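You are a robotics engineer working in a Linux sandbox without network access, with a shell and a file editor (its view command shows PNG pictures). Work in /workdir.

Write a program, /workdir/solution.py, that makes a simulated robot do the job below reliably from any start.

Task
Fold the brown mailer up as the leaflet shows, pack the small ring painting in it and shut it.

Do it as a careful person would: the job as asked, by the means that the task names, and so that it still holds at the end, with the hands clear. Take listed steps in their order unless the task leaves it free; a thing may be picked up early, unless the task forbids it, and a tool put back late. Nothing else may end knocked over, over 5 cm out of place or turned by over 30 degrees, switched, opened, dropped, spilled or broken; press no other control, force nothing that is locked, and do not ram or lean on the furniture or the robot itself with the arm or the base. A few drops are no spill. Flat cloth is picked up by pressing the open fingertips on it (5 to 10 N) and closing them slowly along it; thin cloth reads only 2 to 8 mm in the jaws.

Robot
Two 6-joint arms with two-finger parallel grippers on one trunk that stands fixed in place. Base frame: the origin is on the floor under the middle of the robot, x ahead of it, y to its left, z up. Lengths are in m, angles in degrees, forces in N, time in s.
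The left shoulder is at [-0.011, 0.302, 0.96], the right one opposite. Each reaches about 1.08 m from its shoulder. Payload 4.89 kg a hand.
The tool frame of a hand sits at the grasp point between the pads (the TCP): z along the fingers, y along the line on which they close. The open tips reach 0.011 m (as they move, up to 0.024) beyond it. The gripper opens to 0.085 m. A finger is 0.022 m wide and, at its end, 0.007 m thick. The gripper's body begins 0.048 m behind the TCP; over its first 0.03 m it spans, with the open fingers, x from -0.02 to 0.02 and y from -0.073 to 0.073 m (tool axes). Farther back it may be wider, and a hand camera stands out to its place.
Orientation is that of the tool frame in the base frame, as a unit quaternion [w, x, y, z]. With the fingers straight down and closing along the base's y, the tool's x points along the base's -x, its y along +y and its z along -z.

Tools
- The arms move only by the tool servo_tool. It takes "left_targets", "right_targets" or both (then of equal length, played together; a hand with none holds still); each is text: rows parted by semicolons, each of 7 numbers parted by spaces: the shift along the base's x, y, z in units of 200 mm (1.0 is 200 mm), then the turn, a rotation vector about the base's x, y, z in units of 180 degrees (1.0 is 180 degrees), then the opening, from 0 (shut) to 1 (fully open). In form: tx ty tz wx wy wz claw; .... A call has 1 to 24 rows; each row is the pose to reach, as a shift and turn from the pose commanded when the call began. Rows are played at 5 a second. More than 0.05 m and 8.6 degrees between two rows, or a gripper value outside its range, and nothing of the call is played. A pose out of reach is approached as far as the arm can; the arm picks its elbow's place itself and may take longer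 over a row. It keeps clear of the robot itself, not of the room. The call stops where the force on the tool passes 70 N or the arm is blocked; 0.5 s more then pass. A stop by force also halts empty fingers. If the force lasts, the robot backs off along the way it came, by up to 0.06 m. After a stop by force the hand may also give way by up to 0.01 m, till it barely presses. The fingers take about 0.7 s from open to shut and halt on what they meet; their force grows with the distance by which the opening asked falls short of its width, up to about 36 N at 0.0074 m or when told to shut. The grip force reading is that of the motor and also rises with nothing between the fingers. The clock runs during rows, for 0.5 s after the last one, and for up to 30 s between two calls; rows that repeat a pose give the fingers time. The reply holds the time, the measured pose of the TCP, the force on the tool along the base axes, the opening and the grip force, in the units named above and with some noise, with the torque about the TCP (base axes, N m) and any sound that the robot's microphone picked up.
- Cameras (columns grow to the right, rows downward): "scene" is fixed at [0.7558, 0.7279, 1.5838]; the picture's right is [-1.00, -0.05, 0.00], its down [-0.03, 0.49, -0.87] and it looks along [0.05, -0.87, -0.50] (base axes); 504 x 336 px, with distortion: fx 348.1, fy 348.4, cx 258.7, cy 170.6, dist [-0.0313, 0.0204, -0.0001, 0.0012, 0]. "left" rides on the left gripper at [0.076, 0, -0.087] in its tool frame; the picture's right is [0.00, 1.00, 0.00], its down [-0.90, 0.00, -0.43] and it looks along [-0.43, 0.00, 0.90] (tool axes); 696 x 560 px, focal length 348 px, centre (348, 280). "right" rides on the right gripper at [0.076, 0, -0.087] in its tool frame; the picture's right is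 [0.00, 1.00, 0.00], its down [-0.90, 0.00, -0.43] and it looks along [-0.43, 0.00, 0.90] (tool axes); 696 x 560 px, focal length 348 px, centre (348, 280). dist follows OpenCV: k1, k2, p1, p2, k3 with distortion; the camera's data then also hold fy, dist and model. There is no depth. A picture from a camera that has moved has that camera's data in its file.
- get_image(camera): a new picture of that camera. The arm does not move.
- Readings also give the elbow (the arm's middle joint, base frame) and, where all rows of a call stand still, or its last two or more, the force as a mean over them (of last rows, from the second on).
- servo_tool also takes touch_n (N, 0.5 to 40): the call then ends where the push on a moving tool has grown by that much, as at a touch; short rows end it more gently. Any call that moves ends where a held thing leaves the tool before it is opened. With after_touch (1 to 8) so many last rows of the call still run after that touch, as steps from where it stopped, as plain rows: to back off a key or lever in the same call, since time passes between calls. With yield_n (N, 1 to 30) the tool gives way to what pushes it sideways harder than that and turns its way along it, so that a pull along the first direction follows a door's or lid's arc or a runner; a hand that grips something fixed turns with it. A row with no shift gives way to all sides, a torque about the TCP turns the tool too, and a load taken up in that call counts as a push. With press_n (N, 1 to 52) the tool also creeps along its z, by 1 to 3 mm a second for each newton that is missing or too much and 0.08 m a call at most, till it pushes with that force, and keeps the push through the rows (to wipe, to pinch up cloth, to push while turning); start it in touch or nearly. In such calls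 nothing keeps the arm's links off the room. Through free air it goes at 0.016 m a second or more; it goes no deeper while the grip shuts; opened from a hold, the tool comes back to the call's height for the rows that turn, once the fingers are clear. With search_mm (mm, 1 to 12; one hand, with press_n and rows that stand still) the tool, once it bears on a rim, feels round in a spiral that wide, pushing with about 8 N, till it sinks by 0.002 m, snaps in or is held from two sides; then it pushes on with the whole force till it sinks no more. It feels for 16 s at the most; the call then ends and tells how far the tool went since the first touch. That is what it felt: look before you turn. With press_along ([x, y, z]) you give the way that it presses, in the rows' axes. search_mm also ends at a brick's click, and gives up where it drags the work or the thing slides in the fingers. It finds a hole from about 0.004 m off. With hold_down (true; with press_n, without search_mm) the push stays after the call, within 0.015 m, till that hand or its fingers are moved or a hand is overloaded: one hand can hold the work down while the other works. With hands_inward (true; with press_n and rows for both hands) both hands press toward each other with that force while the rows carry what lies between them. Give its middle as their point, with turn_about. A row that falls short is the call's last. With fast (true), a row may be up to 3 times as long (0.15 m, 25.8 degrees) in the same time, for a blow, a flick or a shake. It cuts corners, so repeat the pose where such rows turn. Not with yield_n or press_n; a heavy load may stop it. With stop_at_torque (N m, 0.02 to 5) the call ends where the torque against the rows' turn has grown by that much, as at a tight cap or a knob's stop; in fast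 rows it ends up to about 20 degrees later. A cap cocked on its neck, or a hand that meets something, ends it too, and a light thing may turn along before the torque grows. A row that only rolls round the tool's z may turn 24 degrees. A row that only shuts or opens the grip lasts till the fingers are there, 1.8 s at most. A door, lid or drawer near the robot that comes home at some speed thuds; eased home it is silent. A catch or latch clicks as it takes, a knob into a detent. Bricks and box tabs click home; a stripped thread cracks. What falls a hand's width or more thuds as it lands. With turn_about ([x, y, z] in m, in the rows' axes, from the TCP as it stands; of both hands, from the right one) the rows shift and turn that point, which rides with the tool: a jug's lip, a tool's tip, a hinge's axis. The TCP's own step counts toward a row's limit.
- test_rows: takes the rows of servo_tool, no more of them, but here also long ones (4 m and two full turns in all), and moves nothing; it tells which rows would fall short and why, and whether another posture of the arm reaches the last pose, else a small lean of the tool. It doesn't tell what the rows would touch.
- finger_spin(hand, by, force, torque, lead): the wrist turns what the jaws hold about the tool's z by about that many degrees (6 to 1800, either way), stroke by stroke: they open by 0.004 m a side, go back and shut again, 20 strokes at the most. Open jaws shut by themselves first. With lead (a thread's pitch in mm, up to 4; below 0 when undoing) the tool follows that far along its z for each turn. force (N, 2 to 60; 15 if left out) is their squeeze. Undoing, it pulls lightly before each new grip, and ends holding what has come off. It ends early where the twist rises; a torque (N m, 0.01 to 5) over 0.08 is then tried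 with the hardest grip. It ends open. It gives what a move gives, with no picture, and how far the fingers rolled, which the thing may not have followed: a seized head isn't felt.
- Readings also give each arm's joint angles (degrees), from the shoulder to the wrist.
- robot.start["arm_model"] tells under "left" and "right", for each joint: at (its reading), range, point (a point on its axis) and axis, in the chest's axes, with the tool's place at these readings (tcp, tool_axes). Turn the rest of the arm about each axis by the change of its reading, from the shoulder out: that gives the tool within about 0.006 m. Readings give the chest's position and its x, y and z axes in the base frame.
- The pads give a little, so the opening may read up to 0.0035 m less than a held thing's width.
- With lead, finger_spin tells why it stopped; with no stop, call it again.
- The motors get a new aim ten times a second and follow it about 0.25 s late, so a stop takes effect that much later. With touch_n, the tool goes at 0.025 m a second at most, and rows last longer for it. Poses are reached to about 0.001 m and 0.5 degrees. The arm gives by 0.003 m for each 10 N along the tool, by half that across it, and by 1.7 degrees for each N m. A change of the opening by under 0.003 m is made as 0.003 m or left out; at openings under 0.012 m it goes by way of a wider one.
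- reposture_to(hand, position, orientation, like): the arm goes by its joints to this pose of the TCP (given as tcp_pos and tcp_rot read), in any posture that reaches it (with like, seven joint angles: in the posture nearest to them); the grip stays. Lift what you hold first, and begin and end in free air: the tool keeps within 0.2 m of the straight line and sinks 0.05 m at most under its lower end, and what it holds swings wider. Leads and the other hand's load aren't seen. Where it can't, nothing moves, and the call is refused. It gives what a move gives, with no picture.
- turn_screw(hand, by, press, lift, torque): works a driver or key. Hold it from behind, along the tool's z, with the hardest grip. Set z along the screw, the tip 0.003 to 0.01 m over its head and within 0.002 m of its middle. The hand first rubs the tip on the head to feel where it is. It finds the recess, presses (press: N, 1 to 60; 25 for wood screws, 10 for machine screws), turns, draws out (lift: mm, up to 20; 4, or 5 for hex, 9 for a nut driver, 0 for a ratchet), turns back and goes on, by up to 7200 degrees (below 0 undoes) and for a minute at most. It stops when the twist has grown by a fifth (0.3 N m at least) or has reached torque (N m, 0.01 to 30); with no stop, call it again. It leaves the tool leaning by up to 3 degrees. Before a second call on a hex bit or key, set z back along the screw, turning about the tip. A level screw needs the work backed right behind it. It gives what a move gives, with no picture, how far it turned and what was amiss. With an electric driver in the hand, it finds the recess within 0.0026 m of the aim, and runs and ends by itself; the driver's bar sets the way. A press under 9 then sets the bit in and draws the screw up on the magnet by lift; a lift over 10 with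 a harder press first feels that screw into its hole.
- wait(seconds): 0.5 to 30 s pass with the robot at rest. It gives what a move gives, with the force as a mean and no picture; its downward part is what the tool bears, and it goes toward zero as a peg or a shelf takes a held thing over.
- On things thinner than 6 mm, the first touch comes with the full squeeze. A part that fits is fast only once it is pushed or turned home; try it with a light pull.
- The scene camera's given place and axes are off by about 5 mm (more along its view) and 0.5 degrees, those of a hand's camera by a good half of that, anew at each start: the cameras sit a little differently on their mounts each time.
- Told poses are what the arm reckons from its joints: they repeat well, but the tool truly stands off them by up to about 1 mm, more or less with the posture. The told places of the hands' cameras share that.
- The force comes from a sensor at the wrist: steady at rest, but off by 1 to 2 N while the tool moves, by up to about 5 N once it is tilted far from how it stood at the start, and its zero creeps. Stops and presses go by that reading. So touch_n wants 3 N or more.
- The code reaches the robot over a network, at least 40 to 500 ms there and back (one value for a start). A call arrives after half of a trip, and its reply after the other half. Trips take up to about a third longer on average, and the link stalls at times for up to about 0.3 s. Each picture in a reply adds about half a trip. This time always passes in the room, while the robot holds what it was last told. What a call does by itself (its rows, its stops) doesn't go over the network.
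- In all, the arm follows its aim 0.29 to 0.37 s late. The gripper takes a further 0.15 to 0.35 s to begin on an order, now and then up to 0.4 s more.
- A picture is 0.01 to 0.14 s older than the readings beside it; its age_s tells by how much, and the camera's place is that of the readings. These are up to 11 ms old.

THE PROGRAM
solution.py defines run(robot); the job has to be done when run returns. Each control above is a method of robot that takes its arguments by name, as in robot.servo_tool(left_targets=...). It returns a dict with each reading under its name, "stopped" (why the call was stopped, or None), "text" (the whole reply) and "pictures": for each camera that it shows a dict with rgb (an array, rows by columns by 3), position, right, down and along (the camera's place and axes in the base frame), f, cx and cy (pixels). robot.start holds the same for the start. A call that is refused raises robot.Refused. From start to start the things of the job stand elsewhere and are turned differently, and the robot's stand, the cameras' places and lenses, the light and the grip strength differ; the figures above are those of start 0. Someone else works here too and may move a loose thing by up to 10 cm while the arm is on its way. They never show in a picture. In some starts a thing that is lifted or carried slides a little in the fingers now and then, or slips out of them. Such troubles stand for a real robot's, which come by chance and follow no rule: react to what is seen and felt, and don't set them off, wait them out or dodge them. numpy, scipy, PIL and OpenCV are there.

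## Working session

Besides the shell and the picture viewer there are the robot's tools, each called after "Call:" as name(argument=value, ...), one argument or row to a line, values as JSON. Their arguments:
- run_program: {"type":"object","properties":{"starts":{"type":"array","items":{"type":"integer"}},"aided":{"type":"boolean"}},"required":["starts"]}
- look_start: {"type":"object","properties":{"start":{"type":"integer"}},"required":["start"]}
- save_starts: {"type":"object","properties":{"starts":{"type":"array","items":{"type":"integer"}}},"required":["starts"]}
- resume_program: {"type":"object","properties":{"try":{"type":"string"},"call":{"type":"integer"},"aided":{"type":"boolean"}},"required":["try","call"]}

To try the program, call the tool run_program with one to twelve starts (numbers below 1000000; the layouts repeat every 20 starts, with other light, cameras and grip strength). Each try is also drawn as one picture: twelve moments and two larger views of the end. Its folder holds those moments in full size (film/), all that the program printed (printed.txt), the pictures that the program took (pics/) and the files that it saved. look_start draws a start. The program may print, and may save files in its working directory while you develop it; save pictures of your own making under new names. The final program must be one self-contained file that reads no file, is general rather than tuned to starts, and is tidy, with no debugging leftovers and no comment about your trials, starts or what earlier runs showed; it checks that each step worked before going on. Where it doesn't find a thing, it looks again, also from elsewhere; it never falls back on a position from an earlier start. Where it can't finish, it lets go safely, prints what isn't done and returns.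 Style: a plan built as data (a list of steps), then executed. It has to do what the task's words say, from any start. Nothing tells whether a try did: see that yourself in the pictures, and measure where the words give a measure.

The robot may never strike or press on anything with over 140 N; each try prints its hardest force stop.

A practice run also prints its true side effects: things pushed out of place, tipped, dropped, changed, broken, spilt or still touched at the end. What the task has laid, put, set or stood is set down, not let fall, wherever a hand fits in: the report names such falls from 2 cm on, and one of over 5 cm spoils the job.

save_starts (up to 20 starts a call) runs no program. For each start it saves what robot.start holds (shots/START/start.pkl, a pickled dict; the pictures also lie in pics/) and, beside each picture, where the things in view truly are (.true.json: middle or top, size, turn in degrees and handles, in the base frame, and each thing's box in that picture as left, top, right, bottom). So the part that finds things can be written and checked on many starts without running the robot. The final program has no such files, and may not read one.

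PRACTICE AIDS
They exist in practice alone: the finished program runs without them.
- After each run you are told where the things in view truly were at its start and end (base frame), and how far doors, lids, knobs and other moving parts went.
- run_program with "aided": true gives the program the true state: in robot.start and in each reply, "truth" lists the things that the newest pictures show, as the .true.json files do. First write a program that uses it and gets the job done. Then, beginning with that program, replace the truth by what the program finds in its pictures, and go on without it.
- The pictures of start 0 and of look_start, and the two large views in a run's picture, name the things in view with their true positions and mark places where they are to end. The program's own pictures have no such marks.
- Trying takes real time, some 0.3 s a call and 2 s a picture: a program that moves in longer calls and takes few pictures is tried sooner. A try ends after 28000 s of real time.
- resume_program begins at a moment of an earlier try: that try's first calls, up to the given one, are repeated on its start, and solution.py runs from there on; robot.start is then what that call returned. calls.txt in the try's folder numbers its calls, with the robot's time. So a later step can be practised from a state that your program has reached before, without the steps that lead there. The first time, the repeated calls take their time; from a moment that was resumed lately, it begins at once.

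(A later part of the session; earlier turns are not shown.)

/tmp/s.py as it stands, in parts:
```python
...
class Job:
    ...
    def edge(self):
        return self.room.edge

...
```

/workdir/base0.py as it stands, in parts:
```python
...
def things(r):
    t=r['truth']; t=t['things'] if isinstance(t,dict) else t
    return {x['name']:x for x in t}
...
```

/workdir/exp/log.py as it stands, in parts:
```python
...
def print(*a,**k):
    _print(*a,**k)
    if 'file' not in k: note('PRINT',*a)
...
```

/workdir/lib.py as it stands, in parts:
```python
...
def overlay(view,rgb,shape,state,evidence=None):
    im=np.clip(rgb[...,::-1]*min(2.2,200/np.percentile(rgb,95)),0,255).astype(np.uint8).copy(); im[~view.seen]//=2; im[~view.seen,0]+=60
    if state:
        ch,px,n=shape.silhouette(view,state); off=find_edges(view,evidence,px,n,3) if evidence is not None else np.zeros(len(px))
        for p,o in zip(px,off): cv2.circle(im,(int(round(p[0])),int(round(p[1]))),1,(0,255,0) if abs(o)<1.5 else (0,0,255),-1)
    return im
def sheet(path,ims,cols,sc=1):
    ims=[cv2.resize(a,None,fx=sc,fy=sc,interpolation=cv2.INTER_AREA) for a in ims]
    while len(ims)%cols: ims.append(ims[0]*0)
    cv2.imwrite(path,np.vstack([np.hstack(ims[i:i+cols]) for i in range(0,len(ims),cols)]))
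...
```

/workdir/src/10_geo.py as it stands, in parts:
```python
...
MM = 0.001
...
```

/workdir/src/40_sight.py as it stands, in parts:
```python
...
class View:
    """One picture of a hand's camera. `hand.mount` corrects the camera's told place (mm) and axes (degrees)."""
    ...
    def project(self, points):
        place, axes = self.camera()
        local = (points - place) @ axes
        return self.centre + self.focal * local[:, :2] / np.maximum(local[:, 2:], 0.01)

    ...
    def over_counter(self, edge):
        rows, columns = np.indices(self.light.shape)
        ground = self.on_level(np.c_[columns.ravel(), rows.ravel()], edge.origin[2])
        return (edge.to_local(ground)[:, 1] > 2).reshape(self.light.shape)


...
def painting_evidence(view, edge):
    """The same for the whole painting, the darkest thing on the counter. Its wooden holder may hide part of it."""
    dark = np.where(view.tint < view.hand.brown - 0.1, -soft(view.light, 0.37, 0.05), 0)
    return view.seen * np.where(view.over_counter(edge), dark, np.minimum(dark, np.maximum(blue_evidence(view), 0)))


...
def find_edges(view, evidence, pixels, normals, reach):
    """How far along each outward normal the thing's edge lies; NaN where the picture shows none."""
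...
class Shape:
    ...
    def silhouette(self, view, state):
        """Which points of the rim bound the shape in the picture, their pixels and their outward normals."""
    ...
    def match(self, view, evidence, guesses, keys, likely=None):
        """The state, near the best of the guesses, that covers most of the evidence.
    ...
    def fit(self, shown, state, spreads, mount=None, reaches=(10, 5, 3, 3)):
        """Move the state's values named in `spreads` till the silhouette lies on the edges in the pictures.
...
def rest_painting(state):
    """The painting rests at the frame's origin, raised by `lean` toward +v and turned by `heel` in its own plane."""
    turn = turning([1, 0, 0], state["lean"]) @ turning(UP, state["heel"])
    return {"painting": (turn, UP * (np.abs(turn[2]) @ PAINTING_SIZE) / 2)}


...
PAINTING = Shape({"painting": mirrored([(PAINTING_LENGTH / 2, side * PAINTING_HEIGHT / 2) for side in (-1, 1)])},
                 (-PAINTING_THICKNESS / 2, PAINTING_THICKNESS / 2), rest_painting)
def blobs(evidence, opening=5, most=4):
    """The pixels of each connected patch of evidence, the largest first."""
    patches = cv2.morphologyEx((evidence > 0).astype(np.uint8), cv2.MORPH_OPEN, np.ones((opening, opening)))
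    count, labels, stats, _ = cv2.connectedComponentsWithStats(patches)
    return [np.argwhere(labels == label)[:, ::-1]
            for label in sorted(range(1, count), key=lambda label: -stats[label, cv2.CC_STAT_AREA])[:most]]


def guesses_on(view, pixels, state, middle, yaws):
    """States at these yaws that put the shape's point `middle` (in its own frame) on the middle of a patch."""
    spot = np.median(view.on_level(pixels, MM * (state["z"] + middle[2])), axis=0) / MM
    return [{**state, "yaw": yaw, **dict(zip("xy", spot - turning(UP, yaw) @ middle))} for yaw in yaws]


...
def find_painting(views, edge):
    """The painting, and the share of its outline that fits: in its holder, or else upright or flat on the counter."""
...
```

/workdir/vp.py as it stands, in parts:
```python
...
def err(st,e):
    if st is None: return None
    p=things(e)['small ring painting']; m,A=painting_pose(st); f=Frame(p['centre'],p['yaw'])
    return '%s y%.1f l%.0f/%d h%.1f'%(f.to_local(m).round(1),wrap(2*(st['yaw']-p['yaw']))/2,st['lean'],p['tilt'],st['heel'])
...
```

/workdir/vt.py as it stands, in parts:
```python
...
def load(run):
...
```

View /workdir/v/p.png

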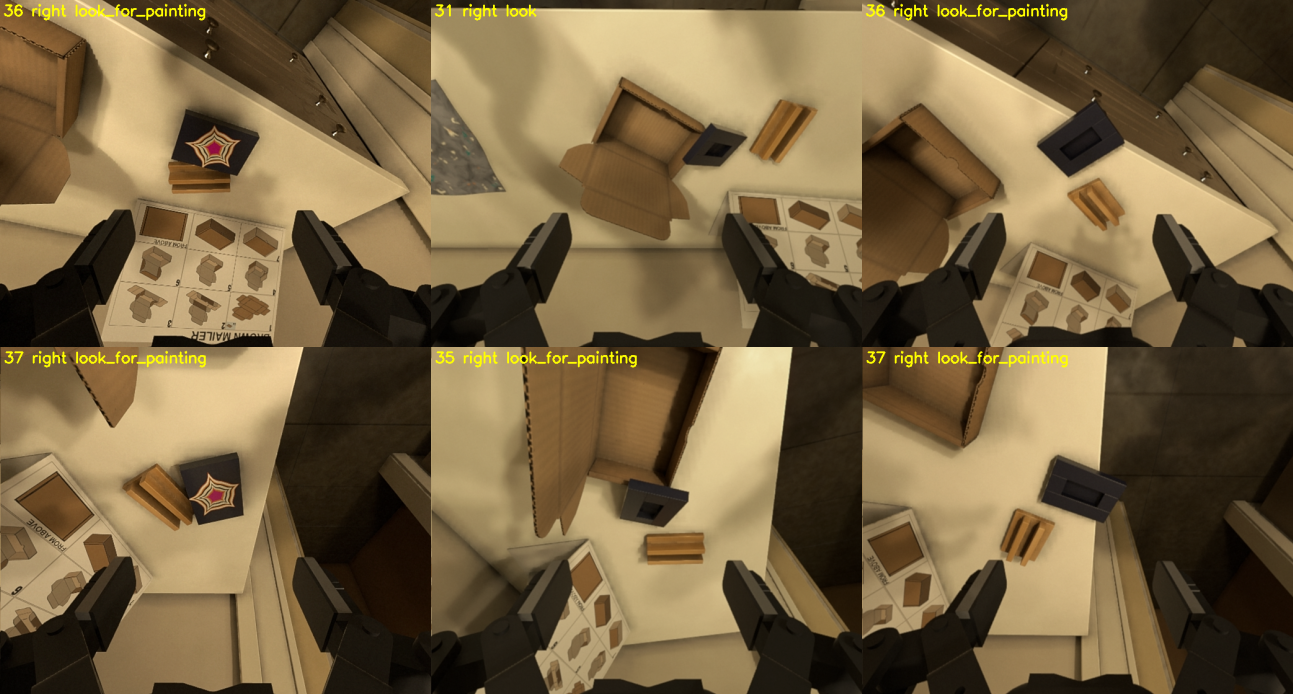

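```bash
cd /workdir && sed -n 1,62p src/40_sight.py | grep -v '^$' | head -64; sed -n '/^class Shape/,/^def rest_painting/p' src/40_sight.py | grep -n "def \|\"\"\"" ; ls *.py | tr '\n' ' ' | cut -c1-1500; grep -n "def painting_grip" -A12 src/50_poses.py
```

```text
# ---------------------------------------------------------------- sight
PAINTING_LENGTH, PAINTING_HEIGHT, PAINTING_THICKNESS = PAINTING_SIZE = 127.0, 89.0, 17.0
DOUBT = 6.0             # evidence that a fold has to gain by leaving its likely angle
PAINTING_LEAN = (-41.0, 72.0)   # v of its lower edge, and its angle, when it leans on the box's front wall
COUNTER_DEPTH = 500.0   # mm of the counter that are searched
HOLDER_SEAT = 11.5      # mm from the counter to the lower edge of the painting in its holder
class View:
    """One picture of a hand's camera. `hand.mount` corrects the camera's told place (mm) and axes (degrees)."""
    def __init__(self, picture, hand):
        self.told_place = np.array(picture["position"])
        self.told_axes = np.column_stack([picture["right"], picture["down"], picture["along"]])
        self.focal, self.centre, self.hand = picture["f"], np.array([picture["cx"], picture["cy"]]) - 0.5, hand
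        rgb = cv2.GaussianBlur(picture["rgb"].astype(np.float32), (0, 0), 0.7) + 3
        self.tint = cv2.GaussianBlur(np.log(rgb[..., 0] / rgb[..., 2]), (0, 0), 0.7)
        self.light = rgb.mean(axis=2)
        self.seen = self.beside_robot(hand)
        self.light /= np.percentile(self.light[self.seen], 93)
    def camera(self):
        mount = self.hand.mount
        return (self.told_place + MM * self.told_axes @ mount[:3],
                self.told_axes @ from_rotvec(np.radians(mount[3:])))
    def project(self, points):
        place, axes = self.camera()
        local = (points - place) @ axes
        return self.centre + self.focal * local[:, :2] / np.maximum(local[:, 2:], 0.01)
    def on_level(self, pixels, height):
        """Where the rays through these pixels meet a level plane; rays that miss it end far away."""
        place, axes = self.camera()
        rays = at_height((pixels - self.centre) / self.focal, 1.0) @ axes.T
        return place + rays * (height - place[2]) / np.minimum(rays[:, 2:], -0.05)
    def beside_robot(self, hand):
        """The part of the picture that neither the hand's own fingers nor the other arm hide."""
        hidden = np.zeros(self.light.shape, np.uint8)
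        place, axes, _ = hand.measured(0)
        half, tip = hand.width / 2, tip_reach(hand.width)
        blocks = [((-19, 23), (-30, 30), (-65, -49))]
        for side in (1, -1):
            blocks += [((-11, 11), side * np.array([half, half + 8]), (tip - 20, tip)),
                       ((-11, 11), side * np.array([half, half + 13]), (tip - 46, tip - 20)),
                       ((-16, 16), side * np.array([0.8 * half, half + 30]), (-65, tip - 46)),
                       ((-19, 19), side * np.array([0.55 * half, half + 30]), (-65, tip - 58))]
        for block in blocks:
            corners = self.project(place + MM * np.array(list(itertools.product(*block))) @ axes.T)
            cv2.fillConvexPoly(hidden, cv2.convexHull(corners.astype(np.int32)), 1)
        other = hand.other
        place, axes, _ = other.measured(0)
        fingers = finger_balls(other.width)
        centres = np.vstack([other.arm.body(other.joints), place + MM * fingers[:, :3] @ axes.T])
        depths = (centres - self.told_place) @ self.told_axes[:, 2] / MM
        for pixel, depth, radius in zip(self.project(centres), depths, np.r_[BODY_RADII, fingers[:, 3]]):
            if depth > 1.5 * radius:
                cv2.circle(hidden, tuple(int(x) for x in pixel), int(1.2 * self.focal * radius / depth), 1, -1)
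2:    """A thing made of flat parts. A state (mm, degrees) holds x, y, z, yaw and the angles that `arrange` uses."""
4:    def __init__(self, outlines, heights, arrange):
13:    def placed(self, state):
18:    def rim(self, state):
19:        """Points along all edges of the shape, and for each a point a little farther along its edge."""
24:    def mask(self, view, state, scale=1.0):
33:    def silhouette(self, view, state):
34:        """Which points of the rim bound the shape in the picture, their pixels and their outward normals."""
47:    def match(self, view, evidence, guesses, keys, likely=None):
48:        """The state, near the best of the guesses, that covers most of the evidence.
51:        """
55:        def score(state):
60:        def slide(state):
68:        def climb(state):
83:    def fit(self, shown, state, spreads, mount=None, reaches=(10, 5, 3, 3)):
84:        """Move the state's values named in `spreads` till the silhouette lies on the edges in the pictures.
88:        """
93:        def at(values):
98:        def misses(values):
123:def frame_of(state):
127:def state_of(frame, angles):
131:def rest_painting(state):
base0.py carry.py carry2.py coll.py devlib.py e.py e1.py e2.py e_.py ed.py edge0.py fake.py g1.py g2.py geo.py gm.py lib.py mont.py n9.py ov.py pm.py pv.py q.py q1.py q2.py q3.py q4.py s13a.py s15.py s9.py s9b.py s9c.py s9d.py s9e.py s9f.py s9g.py s9h.py solution.py t.py t1.py vc.py vl.py vl2.py vm.py vn.py vp.py vq.py vs.py vt.py zoom.py 
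100:def painting_grip(middle, along, up, tilt, opening=0.0):
101-    """The pads on the painting's faces near its top; the hand leans by `tilt` toward the end that `along` points to."""
102-    axes = tool_axes(-up * cosd(tilt) - along * sind(tilt), up * sind(tilt) - along * cosd(tilt))
103-    return opened(tip_pose(middle + MM * (min(38, tilt) * along + 27 * up), axes, PAINTING_THICKNESS), opening)
104-
105-
106-def leaning_grip(box, side, v, angle, lift, tilt, opening=0.0):
107-    """That grip when the painting's lower edge is `lift` mm over the floor at `v` and it leans to the front."""
108-    up, face = dipping(-box.v, -angle), dipping(box.v, angle - 90)
109-    middle = box.at(0, v, CARD + lift) + MM * (PAINTING_HEIGHT * up + PAINTING_THICKNESS * face) / 2
110-    return painting_grip(middle, side * box.u, up, tilt, opening)
111-
112-
```

```bash
cd /workdir && cat vp.py | head -30; cat vl2.py | head -30; sed -n '/    def fit(self/,/^def frame_of/p' src/40_sight.py; sed -n '/^def find_edges/,/^class Shape/p' src/40_sight.py
```

```text
from vt import *
def err(st,e):
    if st is None: return None
    p=things(e)['small ring painting']; m,A=painting_pose(st); f=Frame(p['centre'],p['yaw'])
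    return '%s y%.1f l%.0f/%d h%.1f'%(f.to_local(m).round(1),wrap(2*(st['yaw']-p['yaw']))/2,st['lean'],p['tilt'],st['heel'])
if __name__=='__main__':
  for run in sys.argv[1:]:
    es=load(run)
    groups=[[e for e in es if e['tag'] in('<listcomp>','survey') and e['step'][0]==0]]
    lp=[e for e in es if e['tag']=='look_for_painting']; groups+=[lp[i:i+2] for i in range(0,len(lp)-1,2)]
    for g in groups:
        if not g: continue
        later=[e for e in es if e['n']>g[-1]['n']] or [g[-1]]
        vs=[View(e['pic'],e['H']) for e in g]
        for e in g: e['H'].mount=later[0]['mount']
        edge=later[0]['job'].edge; e=[e for e in g if 'small ring painting' in things(e)][-1]
        if 1:
            t=time.time(); st,sh=find_painting(vs,edge); print(run[4:],g[0]['n'],'%.2f'%sh,err(st,e),'%.0fs'%(time.time()-t),end=' | ')
    for e in []:
        if e['tag']=='look' and e['step'][0] in (7,8,9) and e['last'] and 'brown mailer' in things(e):
            st=find_packed(View(e['pic'],e['H']),truebox(e)); print('   packed',e['step'][0],err(st,e) if st else None,end=';')
    print()
from vt import *
rows=[]
for a in sys.argv[1:]:
    run,n=a.split(':')
    for e in load(run):
        if e['n']!=int(n): continue
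        job=e['job']; view=View(e['pic'],e['H']); ev=card_evidence(view,job.edge); ims=[]
        c=view.project(job.box.at(0,0,40)[None])[0].astype(int); x0,y0=max(0,c[0]-130),max(0,c[1]-100)
        for lid,im in ((90.,np.clip(e['pic']['rgb']*1.3,0,255).astype(np.uint8)),(83.,np.dstack([(127+127*ev).astype(np.uint8)]*3))):
            st,sh=MAILER.fit([(view,ev)],state_of(job.box,{**job.folds,'flap':90.,'lid':lid}),dict(x=1,y=1,lid=1),reaches=(3,3)); print(lid,round(st['lid'],1),round(sh,2),{short(k):round(v) for k,v in job.folds.items()})
            ch,px,nn=MAILER.silhouette(view,st); off=find_edges(view,ev,px,nn,3)
            im=cv2.resize(im[y0:y0+200,x0:x0+260],None,fx=2,fy=2,interpolation=cv2.INTER_CUBIC)
            for p,o in zip(px,off): cv2.circle(im,tuple((2*(p-[x0,y0])+.5).astype(int)),1,(0,255,0) if abs(o)<1.5 else (255,0,0),-1)
            ims.append(im)
        rows.append(np.hstack(ims))
cv2.imwrite('v/p.png',np.vstack(rows)[...,::-1])
    def fit(self, shown, state, spreads, mount=None, reaches=(10, 5, 3, 3)):
        """Move the state's values named in `spreads` till the silhouette lies on the edges in the pictures.

        `shown` holds pairs of a view and its evidence. A camera's `mount`, if given, is corrected too.
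        Returns the state and the share of the silhouette that lies on an edge.
        """
        keys = list(spreads)
        start = np.r_[[state[key] for key in keys], [] if mount is None else np.zeros(6)]
        spread = np.r_[list(spreads.values()), [] if mount is None else [3, 3, 3, 0.3, 0.3, 0.3]]

        def at(values):
            if mount is not None:
                mount[:] = values[len(keys):]
            return {**state, **dict(zip(keys, values))}

        def misses(values):
            points = self.rim(at(values))[0]
            return np.concatenate([((view.project(points[chosen]) - goals) * normals).sum(axis=1)
                                   for view, chosen, goals, normals in found])

        values = start if mount is None else np.r_[start[:len(keys)], mount]
        for reach in reaches:
            found, count = [], 0
            for view, evidence in shown:
                chosen, pixels, normals = self.silhouette(view, at(values))
                offsets = find_edges(view, evidence, pixels, normals, reach)
                good, count = np.isfinite(offsets), count + len(chosen)
                found.append((view, chosen[good], (pixels + offsets[:, None] * normals)[good], normals[good]))
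            miss = misses(values)
            slopes = np.array([(misses(values + 0.1 * nudge) - miss) / 0.1 for nudge in np.eye(len(values))]).T
            change = np.zeros(len(values))
            for _ in range(8):
                weighted = slopes.T / (1 + ((miss + slopes @ change) / (0.25 * reach)) ** 2)
                change = -np.linalg.solve(weighted @ slopes + np.diag(spread ** -2.0),
                                          weighted @ miss + (values - start) / spread ** 2)
            values = values + change
        share = (np.abs(misses(values)) < 1.5).sum() / max(count, 80 * len(shown))
        return at(values), share


def frame_of(state):
def find_edges(view, evidence, pixels, normals, reach):
    """How far along each outward normal the thing's edge lies; NaN where the picture shows none."""
    steps = np.arange(-reach - 4, reach + 4.1, 0.5)
    lines = pixels[:, None] + steps[:, None] * normals[:, None]
    drop = np.r_[np.ones(8), 0, -np.ones(8)] / 8
    score = ndimage.correlate1d(sample(evidence, lines), drop)[:, 8:-8] - 0.2 * np.abs(steps[8:-8]) / reach
    best = score.argmax(axis=1)
    slope = np.abs(np.gradient(sample(view.light, lines), axis=1))
    near = best[:, None] + np.arange(3, 14)
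    weights = np.take_along_axis(slope, near, axis=1) ** 3 + 1e-12
    return np.where(score.max(axis=1) > 1.15, (weights * steps[near]).sum(axis=1) / weights.sum(axis=1), np.nan)


class Shape:
```

```bash
cd /workdir && cat > vp2.py <<'EOF'
from vp import *
ims=[]
for a in sys.argv[1:]:
    run,n=a.split(':'); g=[e for e in load(run) if e['n'] in (int(n),int(n)+1)]
    vs=[View(e['pic'],e['H']) for e in g]; edge=g[0]['job'].edge
    st,sh=find_painting(vs,edge); print(a,sh,err(st,g[0]))
    for v,e in zip(vs,g):
        ev=painting_evidence(v,edge); c=v.project(np.array(things(g[0])['small ring painting']['centre'])[None])[0].astype(int); x0,y0=np.clip(c[0]-100,0,496),np.clip(c[1]-90,0,380)
        for im in (overlay(v,e['pic']['rgb'],PAINTING,st,ev),np.dstack([(127+127*ev).astype(np.uint8)]*3)):
            ims.append(cv2.resize(im[y0:y0+180,x0:x0+200],None,fx=1.6,fy=1.6))
sheet('v/p.png',ims,4)
EOF
head -12 vt.py; ./py vp2.py runs/120_start108:36 2>&1 | tail -3
```

```text
from lib import *
import sys
def load(run):
    "job stand-ins for the logged pictures of a run"
    S=pickle.load(open(sorted(glob.glob(f'runs/{run}/step*.pkl'))[0],'rb')); k=int(run.split('start')[1])
    out=[]; es=[pickle.load(open(f,'rb'))|{'n':int(f[-7:-4])} for f in sorted(glob.glob(f'runs/{run}/p[0-9]*.pkl'))]
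    for i,e in enumerate(es):
        r=Still(k); r.start={**r.start,**S['model']}; job=Job(r); job.left.reply,job.right.reply=e['L'],e['R']
        st=e['state']; F=lambda x: Frame(*x[1:]) if x else None
        job.room.edge=F(st['edge']); job.right.brown=e['brown']; hand=getattr(job,e['hand']); hand.mount=e['mount']
        if st['box']: job.note_mailer(state_of(F(st['box']),st['folds']))
        job.painting=st['painting'] and {'heel':0.0,**st['painting']}; job.locked=st.get('locked',{})
    S=pickle.load(open(sorted(glob.glob(f'runs/{run}/step*.pkl'))[0],'rb')); k=int(run.split('start')[1])
                       ~~~~~~~~~~~~~~~~~~~~~~~~~~~~~~~~~~~~~~~~~~^^^
IndexError: list index out of range
```

```bash
cd /workdir && ./py vp2.py 120_start108:36 120_start104:40 120_start213:34 2>&1 | tail -3; sed -n '/^PRINT DROP/,$p' runs/120_start108/log.txt | cut -c1-130 | tail -n +49 | grep -v "_travel/travel\| pic " | head -24
```

```text
120_start108:36 0.2132701421800948 [8.2 2.5 8. ] y-0.3 l-10/180 h0.0
120_start104:40 0.2857142857142857 [ 0.  -3.6 12.1] y0.1 l90/90 h0.0
120_start213:34 0.3125 [ 17.6  19.7 -17.1] y17.5 l21/148 h0.0
  PAINT 22% lean 90 heel -30 err [-37.5 -30.5  62.7] y-21.5 tilt 180
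  PAINT 60% lean 2 heel 0 err [ 0.2 -1.7  1.6] y-0.5 tilt 180
  256 t602 r approach/touch/send [-136.5 -173.5    6.7] w50.4 [-0.2  1.1  1.1]  
  257 t603 r draw_painting/move/send [-120.8 -200.9    7. ] w50.4 [-0.6  1.5  2. ]  
  258 t605 r draw_painting/move/send [-124.6 -194.   126.5] w50.4 [-0.1  0.4  0.2]  
  PAINT 36% lean 15 heel 0 err [-2.2 -1.7 11.2] y0.0 tilt 180
  264 t620 l approach/touch/send [ -50.8 -306.8   26.4] w50.1 [-1.3 -0.3  1.4]  
  265 t622 l shut_on/grip/send [ -52.5 -304.5   25.9] w0.0 [-1.2 -0.3  1.3]  
PRINT stand the painting in the box: the left hand's fingers did not find what they were to hold
  266 t624 l withdraw/grip/send [ -52.6 -304.4   25.9] w20.1 [-1.3 -0.3  1.3]  
  267 t625 l withdraw/send [  -6.7 -369.2   36.7] w20.1 [-1.7  0.   0.7]  
  SEE 91% err [ 0.3  0.4 -0.3] y-0.2 moved [ 0. -0.] y0 
  PACKED None
  PAINT 57% lean 1 heel 0 err [ 0.7 -0.8  0.8] y0.1 tilt 180
  275 t644 r approach/touch/send [-149.9 -163.4    6.4] w50.4 [0.2 0.8 1. ]  
  276 t645 r draw_painting/move/send [-128.7 -200.5    6.8] w50.4 [0.2 1.1 1.1]  
  277 t647 r draw_painting/move/send [-132.4 -193.8  127. ] w50.4 [0.1 0.9 0.3]  
  PAINT 41% lean 0 heel 0 err [-0.4 -1.   0.3] y-0.2 tilt 180
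  283 t659 l approach/touch/send [ -57.5 -305.     9.2] w50.1 [-1.2 -0.2  0.9]  
  284 t662 l shut_on/grip/send [ -59.5 -302.5    9.1] w16.8 [-1.2 -0.3  0.9]  
  285 t665 r stand_painting/go_home/send [371.7 -37.5 300.4] w85.2 [-0.2 -0.   0. ]  
  286 t666 l stand_painting/move/send [ -59.4 -302.7   38.8] w16.8 [-1.  -0.2  0. ]  
  287 t667 l stand_painting/move/send [ -59.5 -302.6   68.5] w16.8 [-1.2 -0.2 -0.2]  
  290 t679 l stand_painting/move/send [ 38.1 -55.1  99.1] w16.8 [-0.2 -0.9 -1.2]  
```

View /workdir/v/p.png

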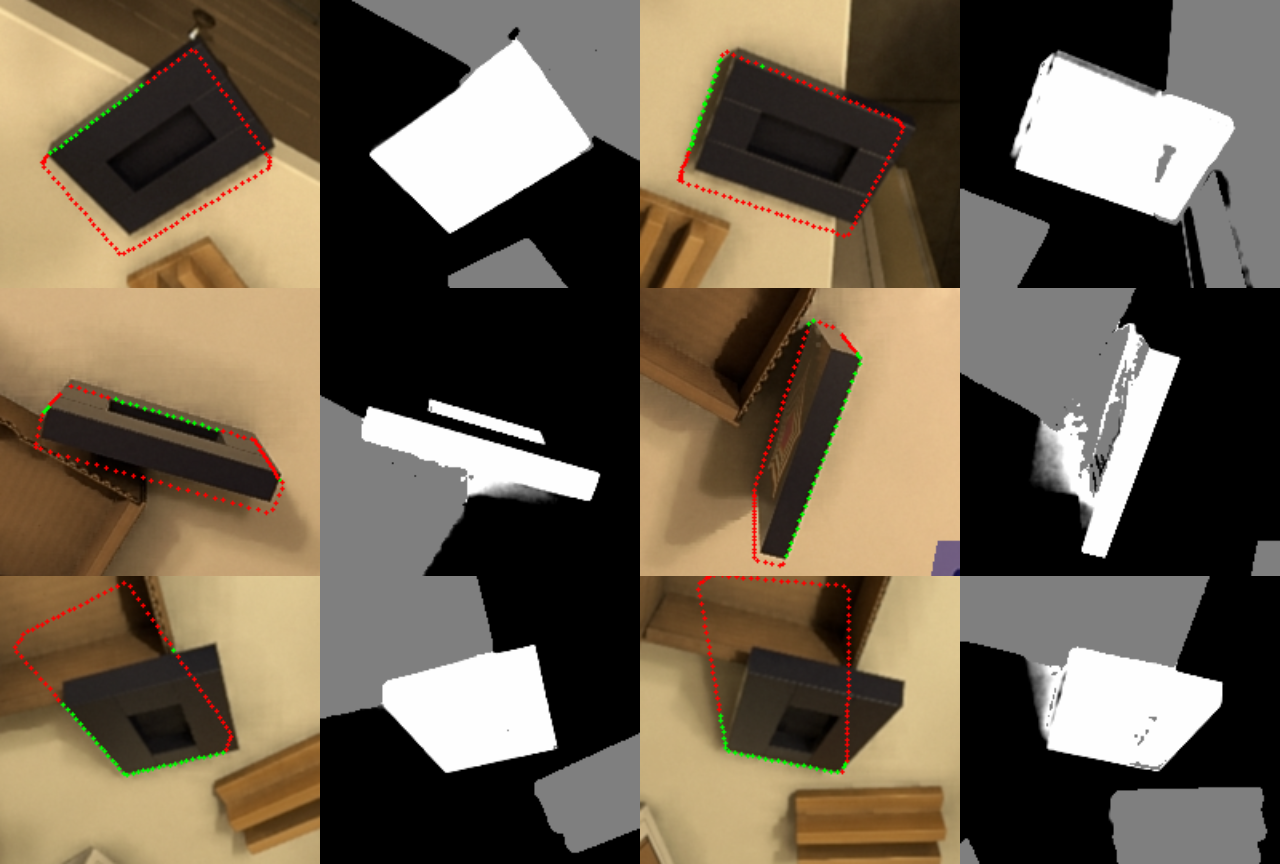

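```bash
cd /workdir && sed -n '/    def match(self/,/^    def fit/p' src/40_sight.py; sed -n '/^def guesses_on/,/^def find_blank/p' src/40_sight.py; cat > vp3.py <<'EOF'
from vp import *
for a in sys.argv[1:]:
    run,n=a.split(':'); g=[e for e in load(run) if e['n'] in (int(n),int(n)+1)]
    vs=[View(e['pic'],e['H']) for e in g]; edge=g[0]['job'].edge; shown=[(v,painting_evidence(v,edge)) for v in vs]
    for view,evidence in shown:
        resting = {"z": edge.origin[2] / MM, "lean": 0.0, "heel": 0.0}
        for pixels in blobs(evidence * view.over_counter(edge)):
            if 300 < len(pixels) < 30000:
                guesses = guesses_on(view, pixels, resting, rest_painting(resting)["painting"][1], range(0, 180, 15))
                state = PAINTING.match(view, evidence, guesses, ("x", "y", "yaw")); print(len(pixels),'match',err(state,g[0]))
                for free in ({},{'lean':5}):
                  for reaches in ((10,),(10,5,3,3)):
                    st, share = PAINTING.fit(shown, state, dict(x=20, y=20, yaw=15, **free),reaches=reaches); print('   ',free,reaches,'%.2f'%share,err(st,g[0]))
EOF
./py vp3.py 120_start108:36
```

```text
    def match(self, view, evidence, guesses, keys, likely=None):
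        """The state, near the best of the guesses, that covers most of the evidence.

        The angles in `likely` keep their values unless the picture speaks against them.
        """
        half, quarter = (cv2.resize(evidence.astype(np.float32), None, fx=scale, fy=scale,
                                    interpolation=cv2.INTER_AREA) for scale in (0.5, 0.25))

        def score(state):
            doubt = sum(np.sqrt(abs(state[name] - angle)) + max(0, -state[name])
                        for name, angle in (likely or {}).items())
            return float((half * self.mask(view, state, 0.5)).sum()) - DOUBT * doubt

        def slide(state):
            covered = cv2.matchTemplate(np.pad(quarter, 30), self.mask(view, state, 0.25).astype(np.float32),
                                        cv2.TM_CCORR)
            middle = self.rim(state)[0].mean(axis=0)
            pixel = view.project(middle[None]) + 4 * (np.array(cv2.minMaxLoc(covered)[3]) - 30)
            shift = (view.on_level(pixel, middle[2])[0] - middle) / MM
            return {**state, "x": state["x"] + shift[0], "y": state["y"] + shift[1]}

        def climb(state):
            best = score(state)
            for step in (16, 8, 4):
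                gained = True
                while gained:
                    gained = False
                    for key, way in itertools.product(keys, (step, -step)):
                        trial = {**state, key: state[key] + (way / 2 if key == "yaw" else way)}
                        value = score(trial)
                        if value > best:
                            state, best, gained = trial, value, True
            return state

        return max(map(climb, sorted(map(slide, guesses), key=score)[-4:]), key=score)

    def fit(self, shown, state, spreads, mount=None, reaches=(10, 5, 3, 3)):
def guesses_on(view, pixels, state, middle, yaws):
    """States at these yaws that put the shape's point `middle` (in its own frame) on the middle of a patch."""
    spot = np.median(view.on_level(pixels, MM * (state["z"] + middle[2])), axis=0) / MM
    return [{**state, "yaw": yaw, **dict(zip("xy", spot - turning(UP, yaw) @ middle))} for yaw in yaws]


def find_blank(view):
6132 match [-3.1 -1.5  0.2] y2.0 l0/180 h0.0
    {} (10,) 0.22 [ 3.8 -0.2  0.2] y2.0 l0/180 h0.0
    {} (10, 5, 3, 3) 0.43 [-0.1 -1.5  0.2] y-0.6 l0/180 h0.0
    {'lean': 5} (10,) 0.13 [5.6 1.6 7.6] y2.1 l-10/180 h0.0
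    {'lean': 5} (10, 5, 3, 3) 0.21 [8.2 2.5 8. ] y-0.3 l-10/180 h0.0
6296 match [2.6 0.2 0.2] y2.0 l0/180 h0.0
    {} (10,) 0.20 [ 4.7 -0.1  0.2] y2.0 l0/180 h0.0
    {} (10, 5, 3, 3) 0.38 [ 8.1 -1.6  0.2] y-0.4 l0/180 h0.0
    {'lean': 5} (10,) 0.12 [5.6 1.5 7. ] y2.1 l-9/180 h0.0
    {'lean': 5} (10, 5, 3, 3) 0.12 [ 8.2 28.4  0.7] y-0.2 l1/180 h0.0
406 match [446.4 227.7   0.2] y-38.0 l0/180 h0.0
    {} (10,) 0.05 [443.4 229.8   0.2] y-33.7 l0/180 h0.0
    {} (10, 5, 3, 3) 0.10 [424.  191.4   0.2] y-48.5 l0/180 h0.0
    {'lean': 5} (10,) 0.05 [443.3 229.7   0.3] y-33.7 l0/180 h0.0
    {'lean': 5} (10, 5, 3, 3) 0.10 [428.  197.5   3.1] y-47.9 l-4/180 h0.0
```

```bash
cd /workdir && cat > t1.py <<'EOF'
import json,glob
for k in list(range(20))+[1000,1008,1028]:
    for f in glob.glob(f'shots/{k}/pics/*.true.json'):
        T=json.load(open(f)); T=T if isinstance(T,list) else T.get('things',T)
        p=[t for t in T if 'painting' in t['name']]
        if p: print(k,{a:b for a,b in p[0].items() if a not in('name','centre','box')} if k==0 else [v for a,v in p[0].items() if 'size' in a or 'half' in a or 'ext' in a]); break
EOF
python3 t1.py | tr '\n' ' '
```

```text
0 {'size': [0.127, 0.089, 0.017], 'yaw': 85.0, 'tilt': 90, 'foot_top_z': [0.923, 1.012]} 1 [[0.127, 0.089, 0.017]] 2 [[0.127, 0.089, 0.017]] 3 [[0.127, 0.089, 0.017]] 4 [[0.127, 0.089, 0.017]] 5 [[0.127, 0.089, 0.017]] 6 [[0.127, 0.089, 0.017]] 7 [[0.127, 0.089, 0.017]] 8 [[0.127, 0.089, 0.017]] 9 [[0.127, 0.089, 0.017]] 10 [[0.127, 0.089, 0.017]] 11 [[0.127, 0.089, 0.017]] 12 [[0.127, 0.089, 0.017]] 13 [[0.127, 0.089, 0.017]] 14 [[0.127, 0.089, 0.017]] 15 [[0.127, 0.089, 0.017]] 16 [[0.127, 0.089, 0.017]] 17 [[0.127, 0.089, 0.017]] 18 [[0.127, 0.089, 0.017]] 19 [[0.127, 0.089, 0.017]] 1000 [[0.127, 0.089, 0.017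]] 1008 [[0.127, 0.089, 0.017]] 1028 [[0.127, 0.089, 0.017]] 
```

```bash
cd /workdir && cat > vp4.py <<'EOF'
from vp import *
ims=[]
for a in sys.argv[1:]:
    run,n=a.split(':'); g=[e for e in load(run) if e['n'] in (int(n),int(n)+1)]
    vs=[View(e['pic'],e['H']) for e in g]; edge=g[0]['job'].edge; p=things(g[0])['small ring painting']; print(p,g[0]['mount'].round(2))
    st=dict(x=p['centre'][0]/MM,y=p['centre'][1]/MM,z=edge.origin[2]/MM,yaw=p['yaw'],lean=0.,heel=0.)
    for v,e in zip(vs,g):
        ev=painting_evidence(v,edge); c=v.project(np.array(p['centre'])[None])[0].astype(int); x0,y0=np.clip(c[0]-100,0,496),np.clip(c[1]-90,0,380)
        ims.append(cv2.resize(overlay(v,e['pic']['rgb'],PAINTING,st,ev)[y0:y0+180,x0:x0+200],None,fx=1.6,fy=1.6))
        ch,px,nn=PAINTING.silhouette(v,st); print(np.round(find_edges(v,ev,px,nn,10)[::4],1))
sheet('v/p.png',ims,4)
EOF
./py vp4.py 120_start108:36 120_start108:46
```

```text
{'name': 'small ring painting', 'centre': [0.843, -0.009, 0.919], 'size': [0.127, 0.089, 0.017], 'yaw': -67.0, 'tilt': 180, 'foot_top_z': [0.911, 0.928]} [-2.18 -4.5  -1.87 -0.35 -0.14 -0.29]
[ nan  nan  nan  nan  nan  nan  nan -4.5 -4.4 -4.2 -4.  -0.5 -0.3 -0.3 -0.1 -0.  -1.3 -1.3 -1.2 -1.  -1.  -0.8  nan  nan  nan -4.6 -4.4 -4.1 -3.8  0.2 -0.  -0.1 -0.2 -0.3 -0.4  0.2 -1.2 -1.  -0.9
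 -1.  -0.9 -1.3 -1.2  nan  nan  nan  nan  nan  nan]
[ nan  7.4  7.6  7.3  6.8  nan  nan  nan  nan  nan  nan  8.4  8.1  0.9 -1.6 -1.6 -1.3 -1.2 -1.  -0.7  nan  nan  nan  nan  nan  nan  nan  nan  nan  nan  nan  nan  nan  5.2  7.6  7.3  6.6  nan  nan
  7.7  8.1  nan -1.  -1.1 -1.2 -1.3 -1.5 -1.5  nan  nan  nan  nan  nan  nan  nan]
{'name': 'small ring painting', 'centre': [0.843, -0.009, 0.919], 'size': [0.127, 0.089, 0.017], 'yaw': -67.0, 'tilt': 180, 'foot_top_z': [0.911, 0.928]} [-2.18 -4.5  -1.87 -0.35 -0.14 -0.29]
[ 2.3  8.8  8.9  8.9  8.6  nan  nan  nan  0.8  1.1  0.8  0.3 -1.7 -1.4 -1.5 -1.4 -1.4 -1.1  nan -0.9  nan  nan  nan  nan  nan  nan  0.8  1.1  0.8  nan  nan  8.9  8.8  9.2  9.1 -0.5  0.4  nan -1.4
 -1.3 -1.5 -1.6 -1.6 -1.6 -0.1  nan  nan  nan  nan  nan]
[ 0.1  5.8  4.7  5.7  5.  -0.2 -0.1  0.2 -0.9 -0.8 -0.8 -0.6 -0.5 -0.5  nan -0.2 -0.1  0.2  0.1  5.8  4.7  5.7  5.   0.2  nan -0.5 -0.5 -0.6 -0.8 -0.7 -0.5]
```

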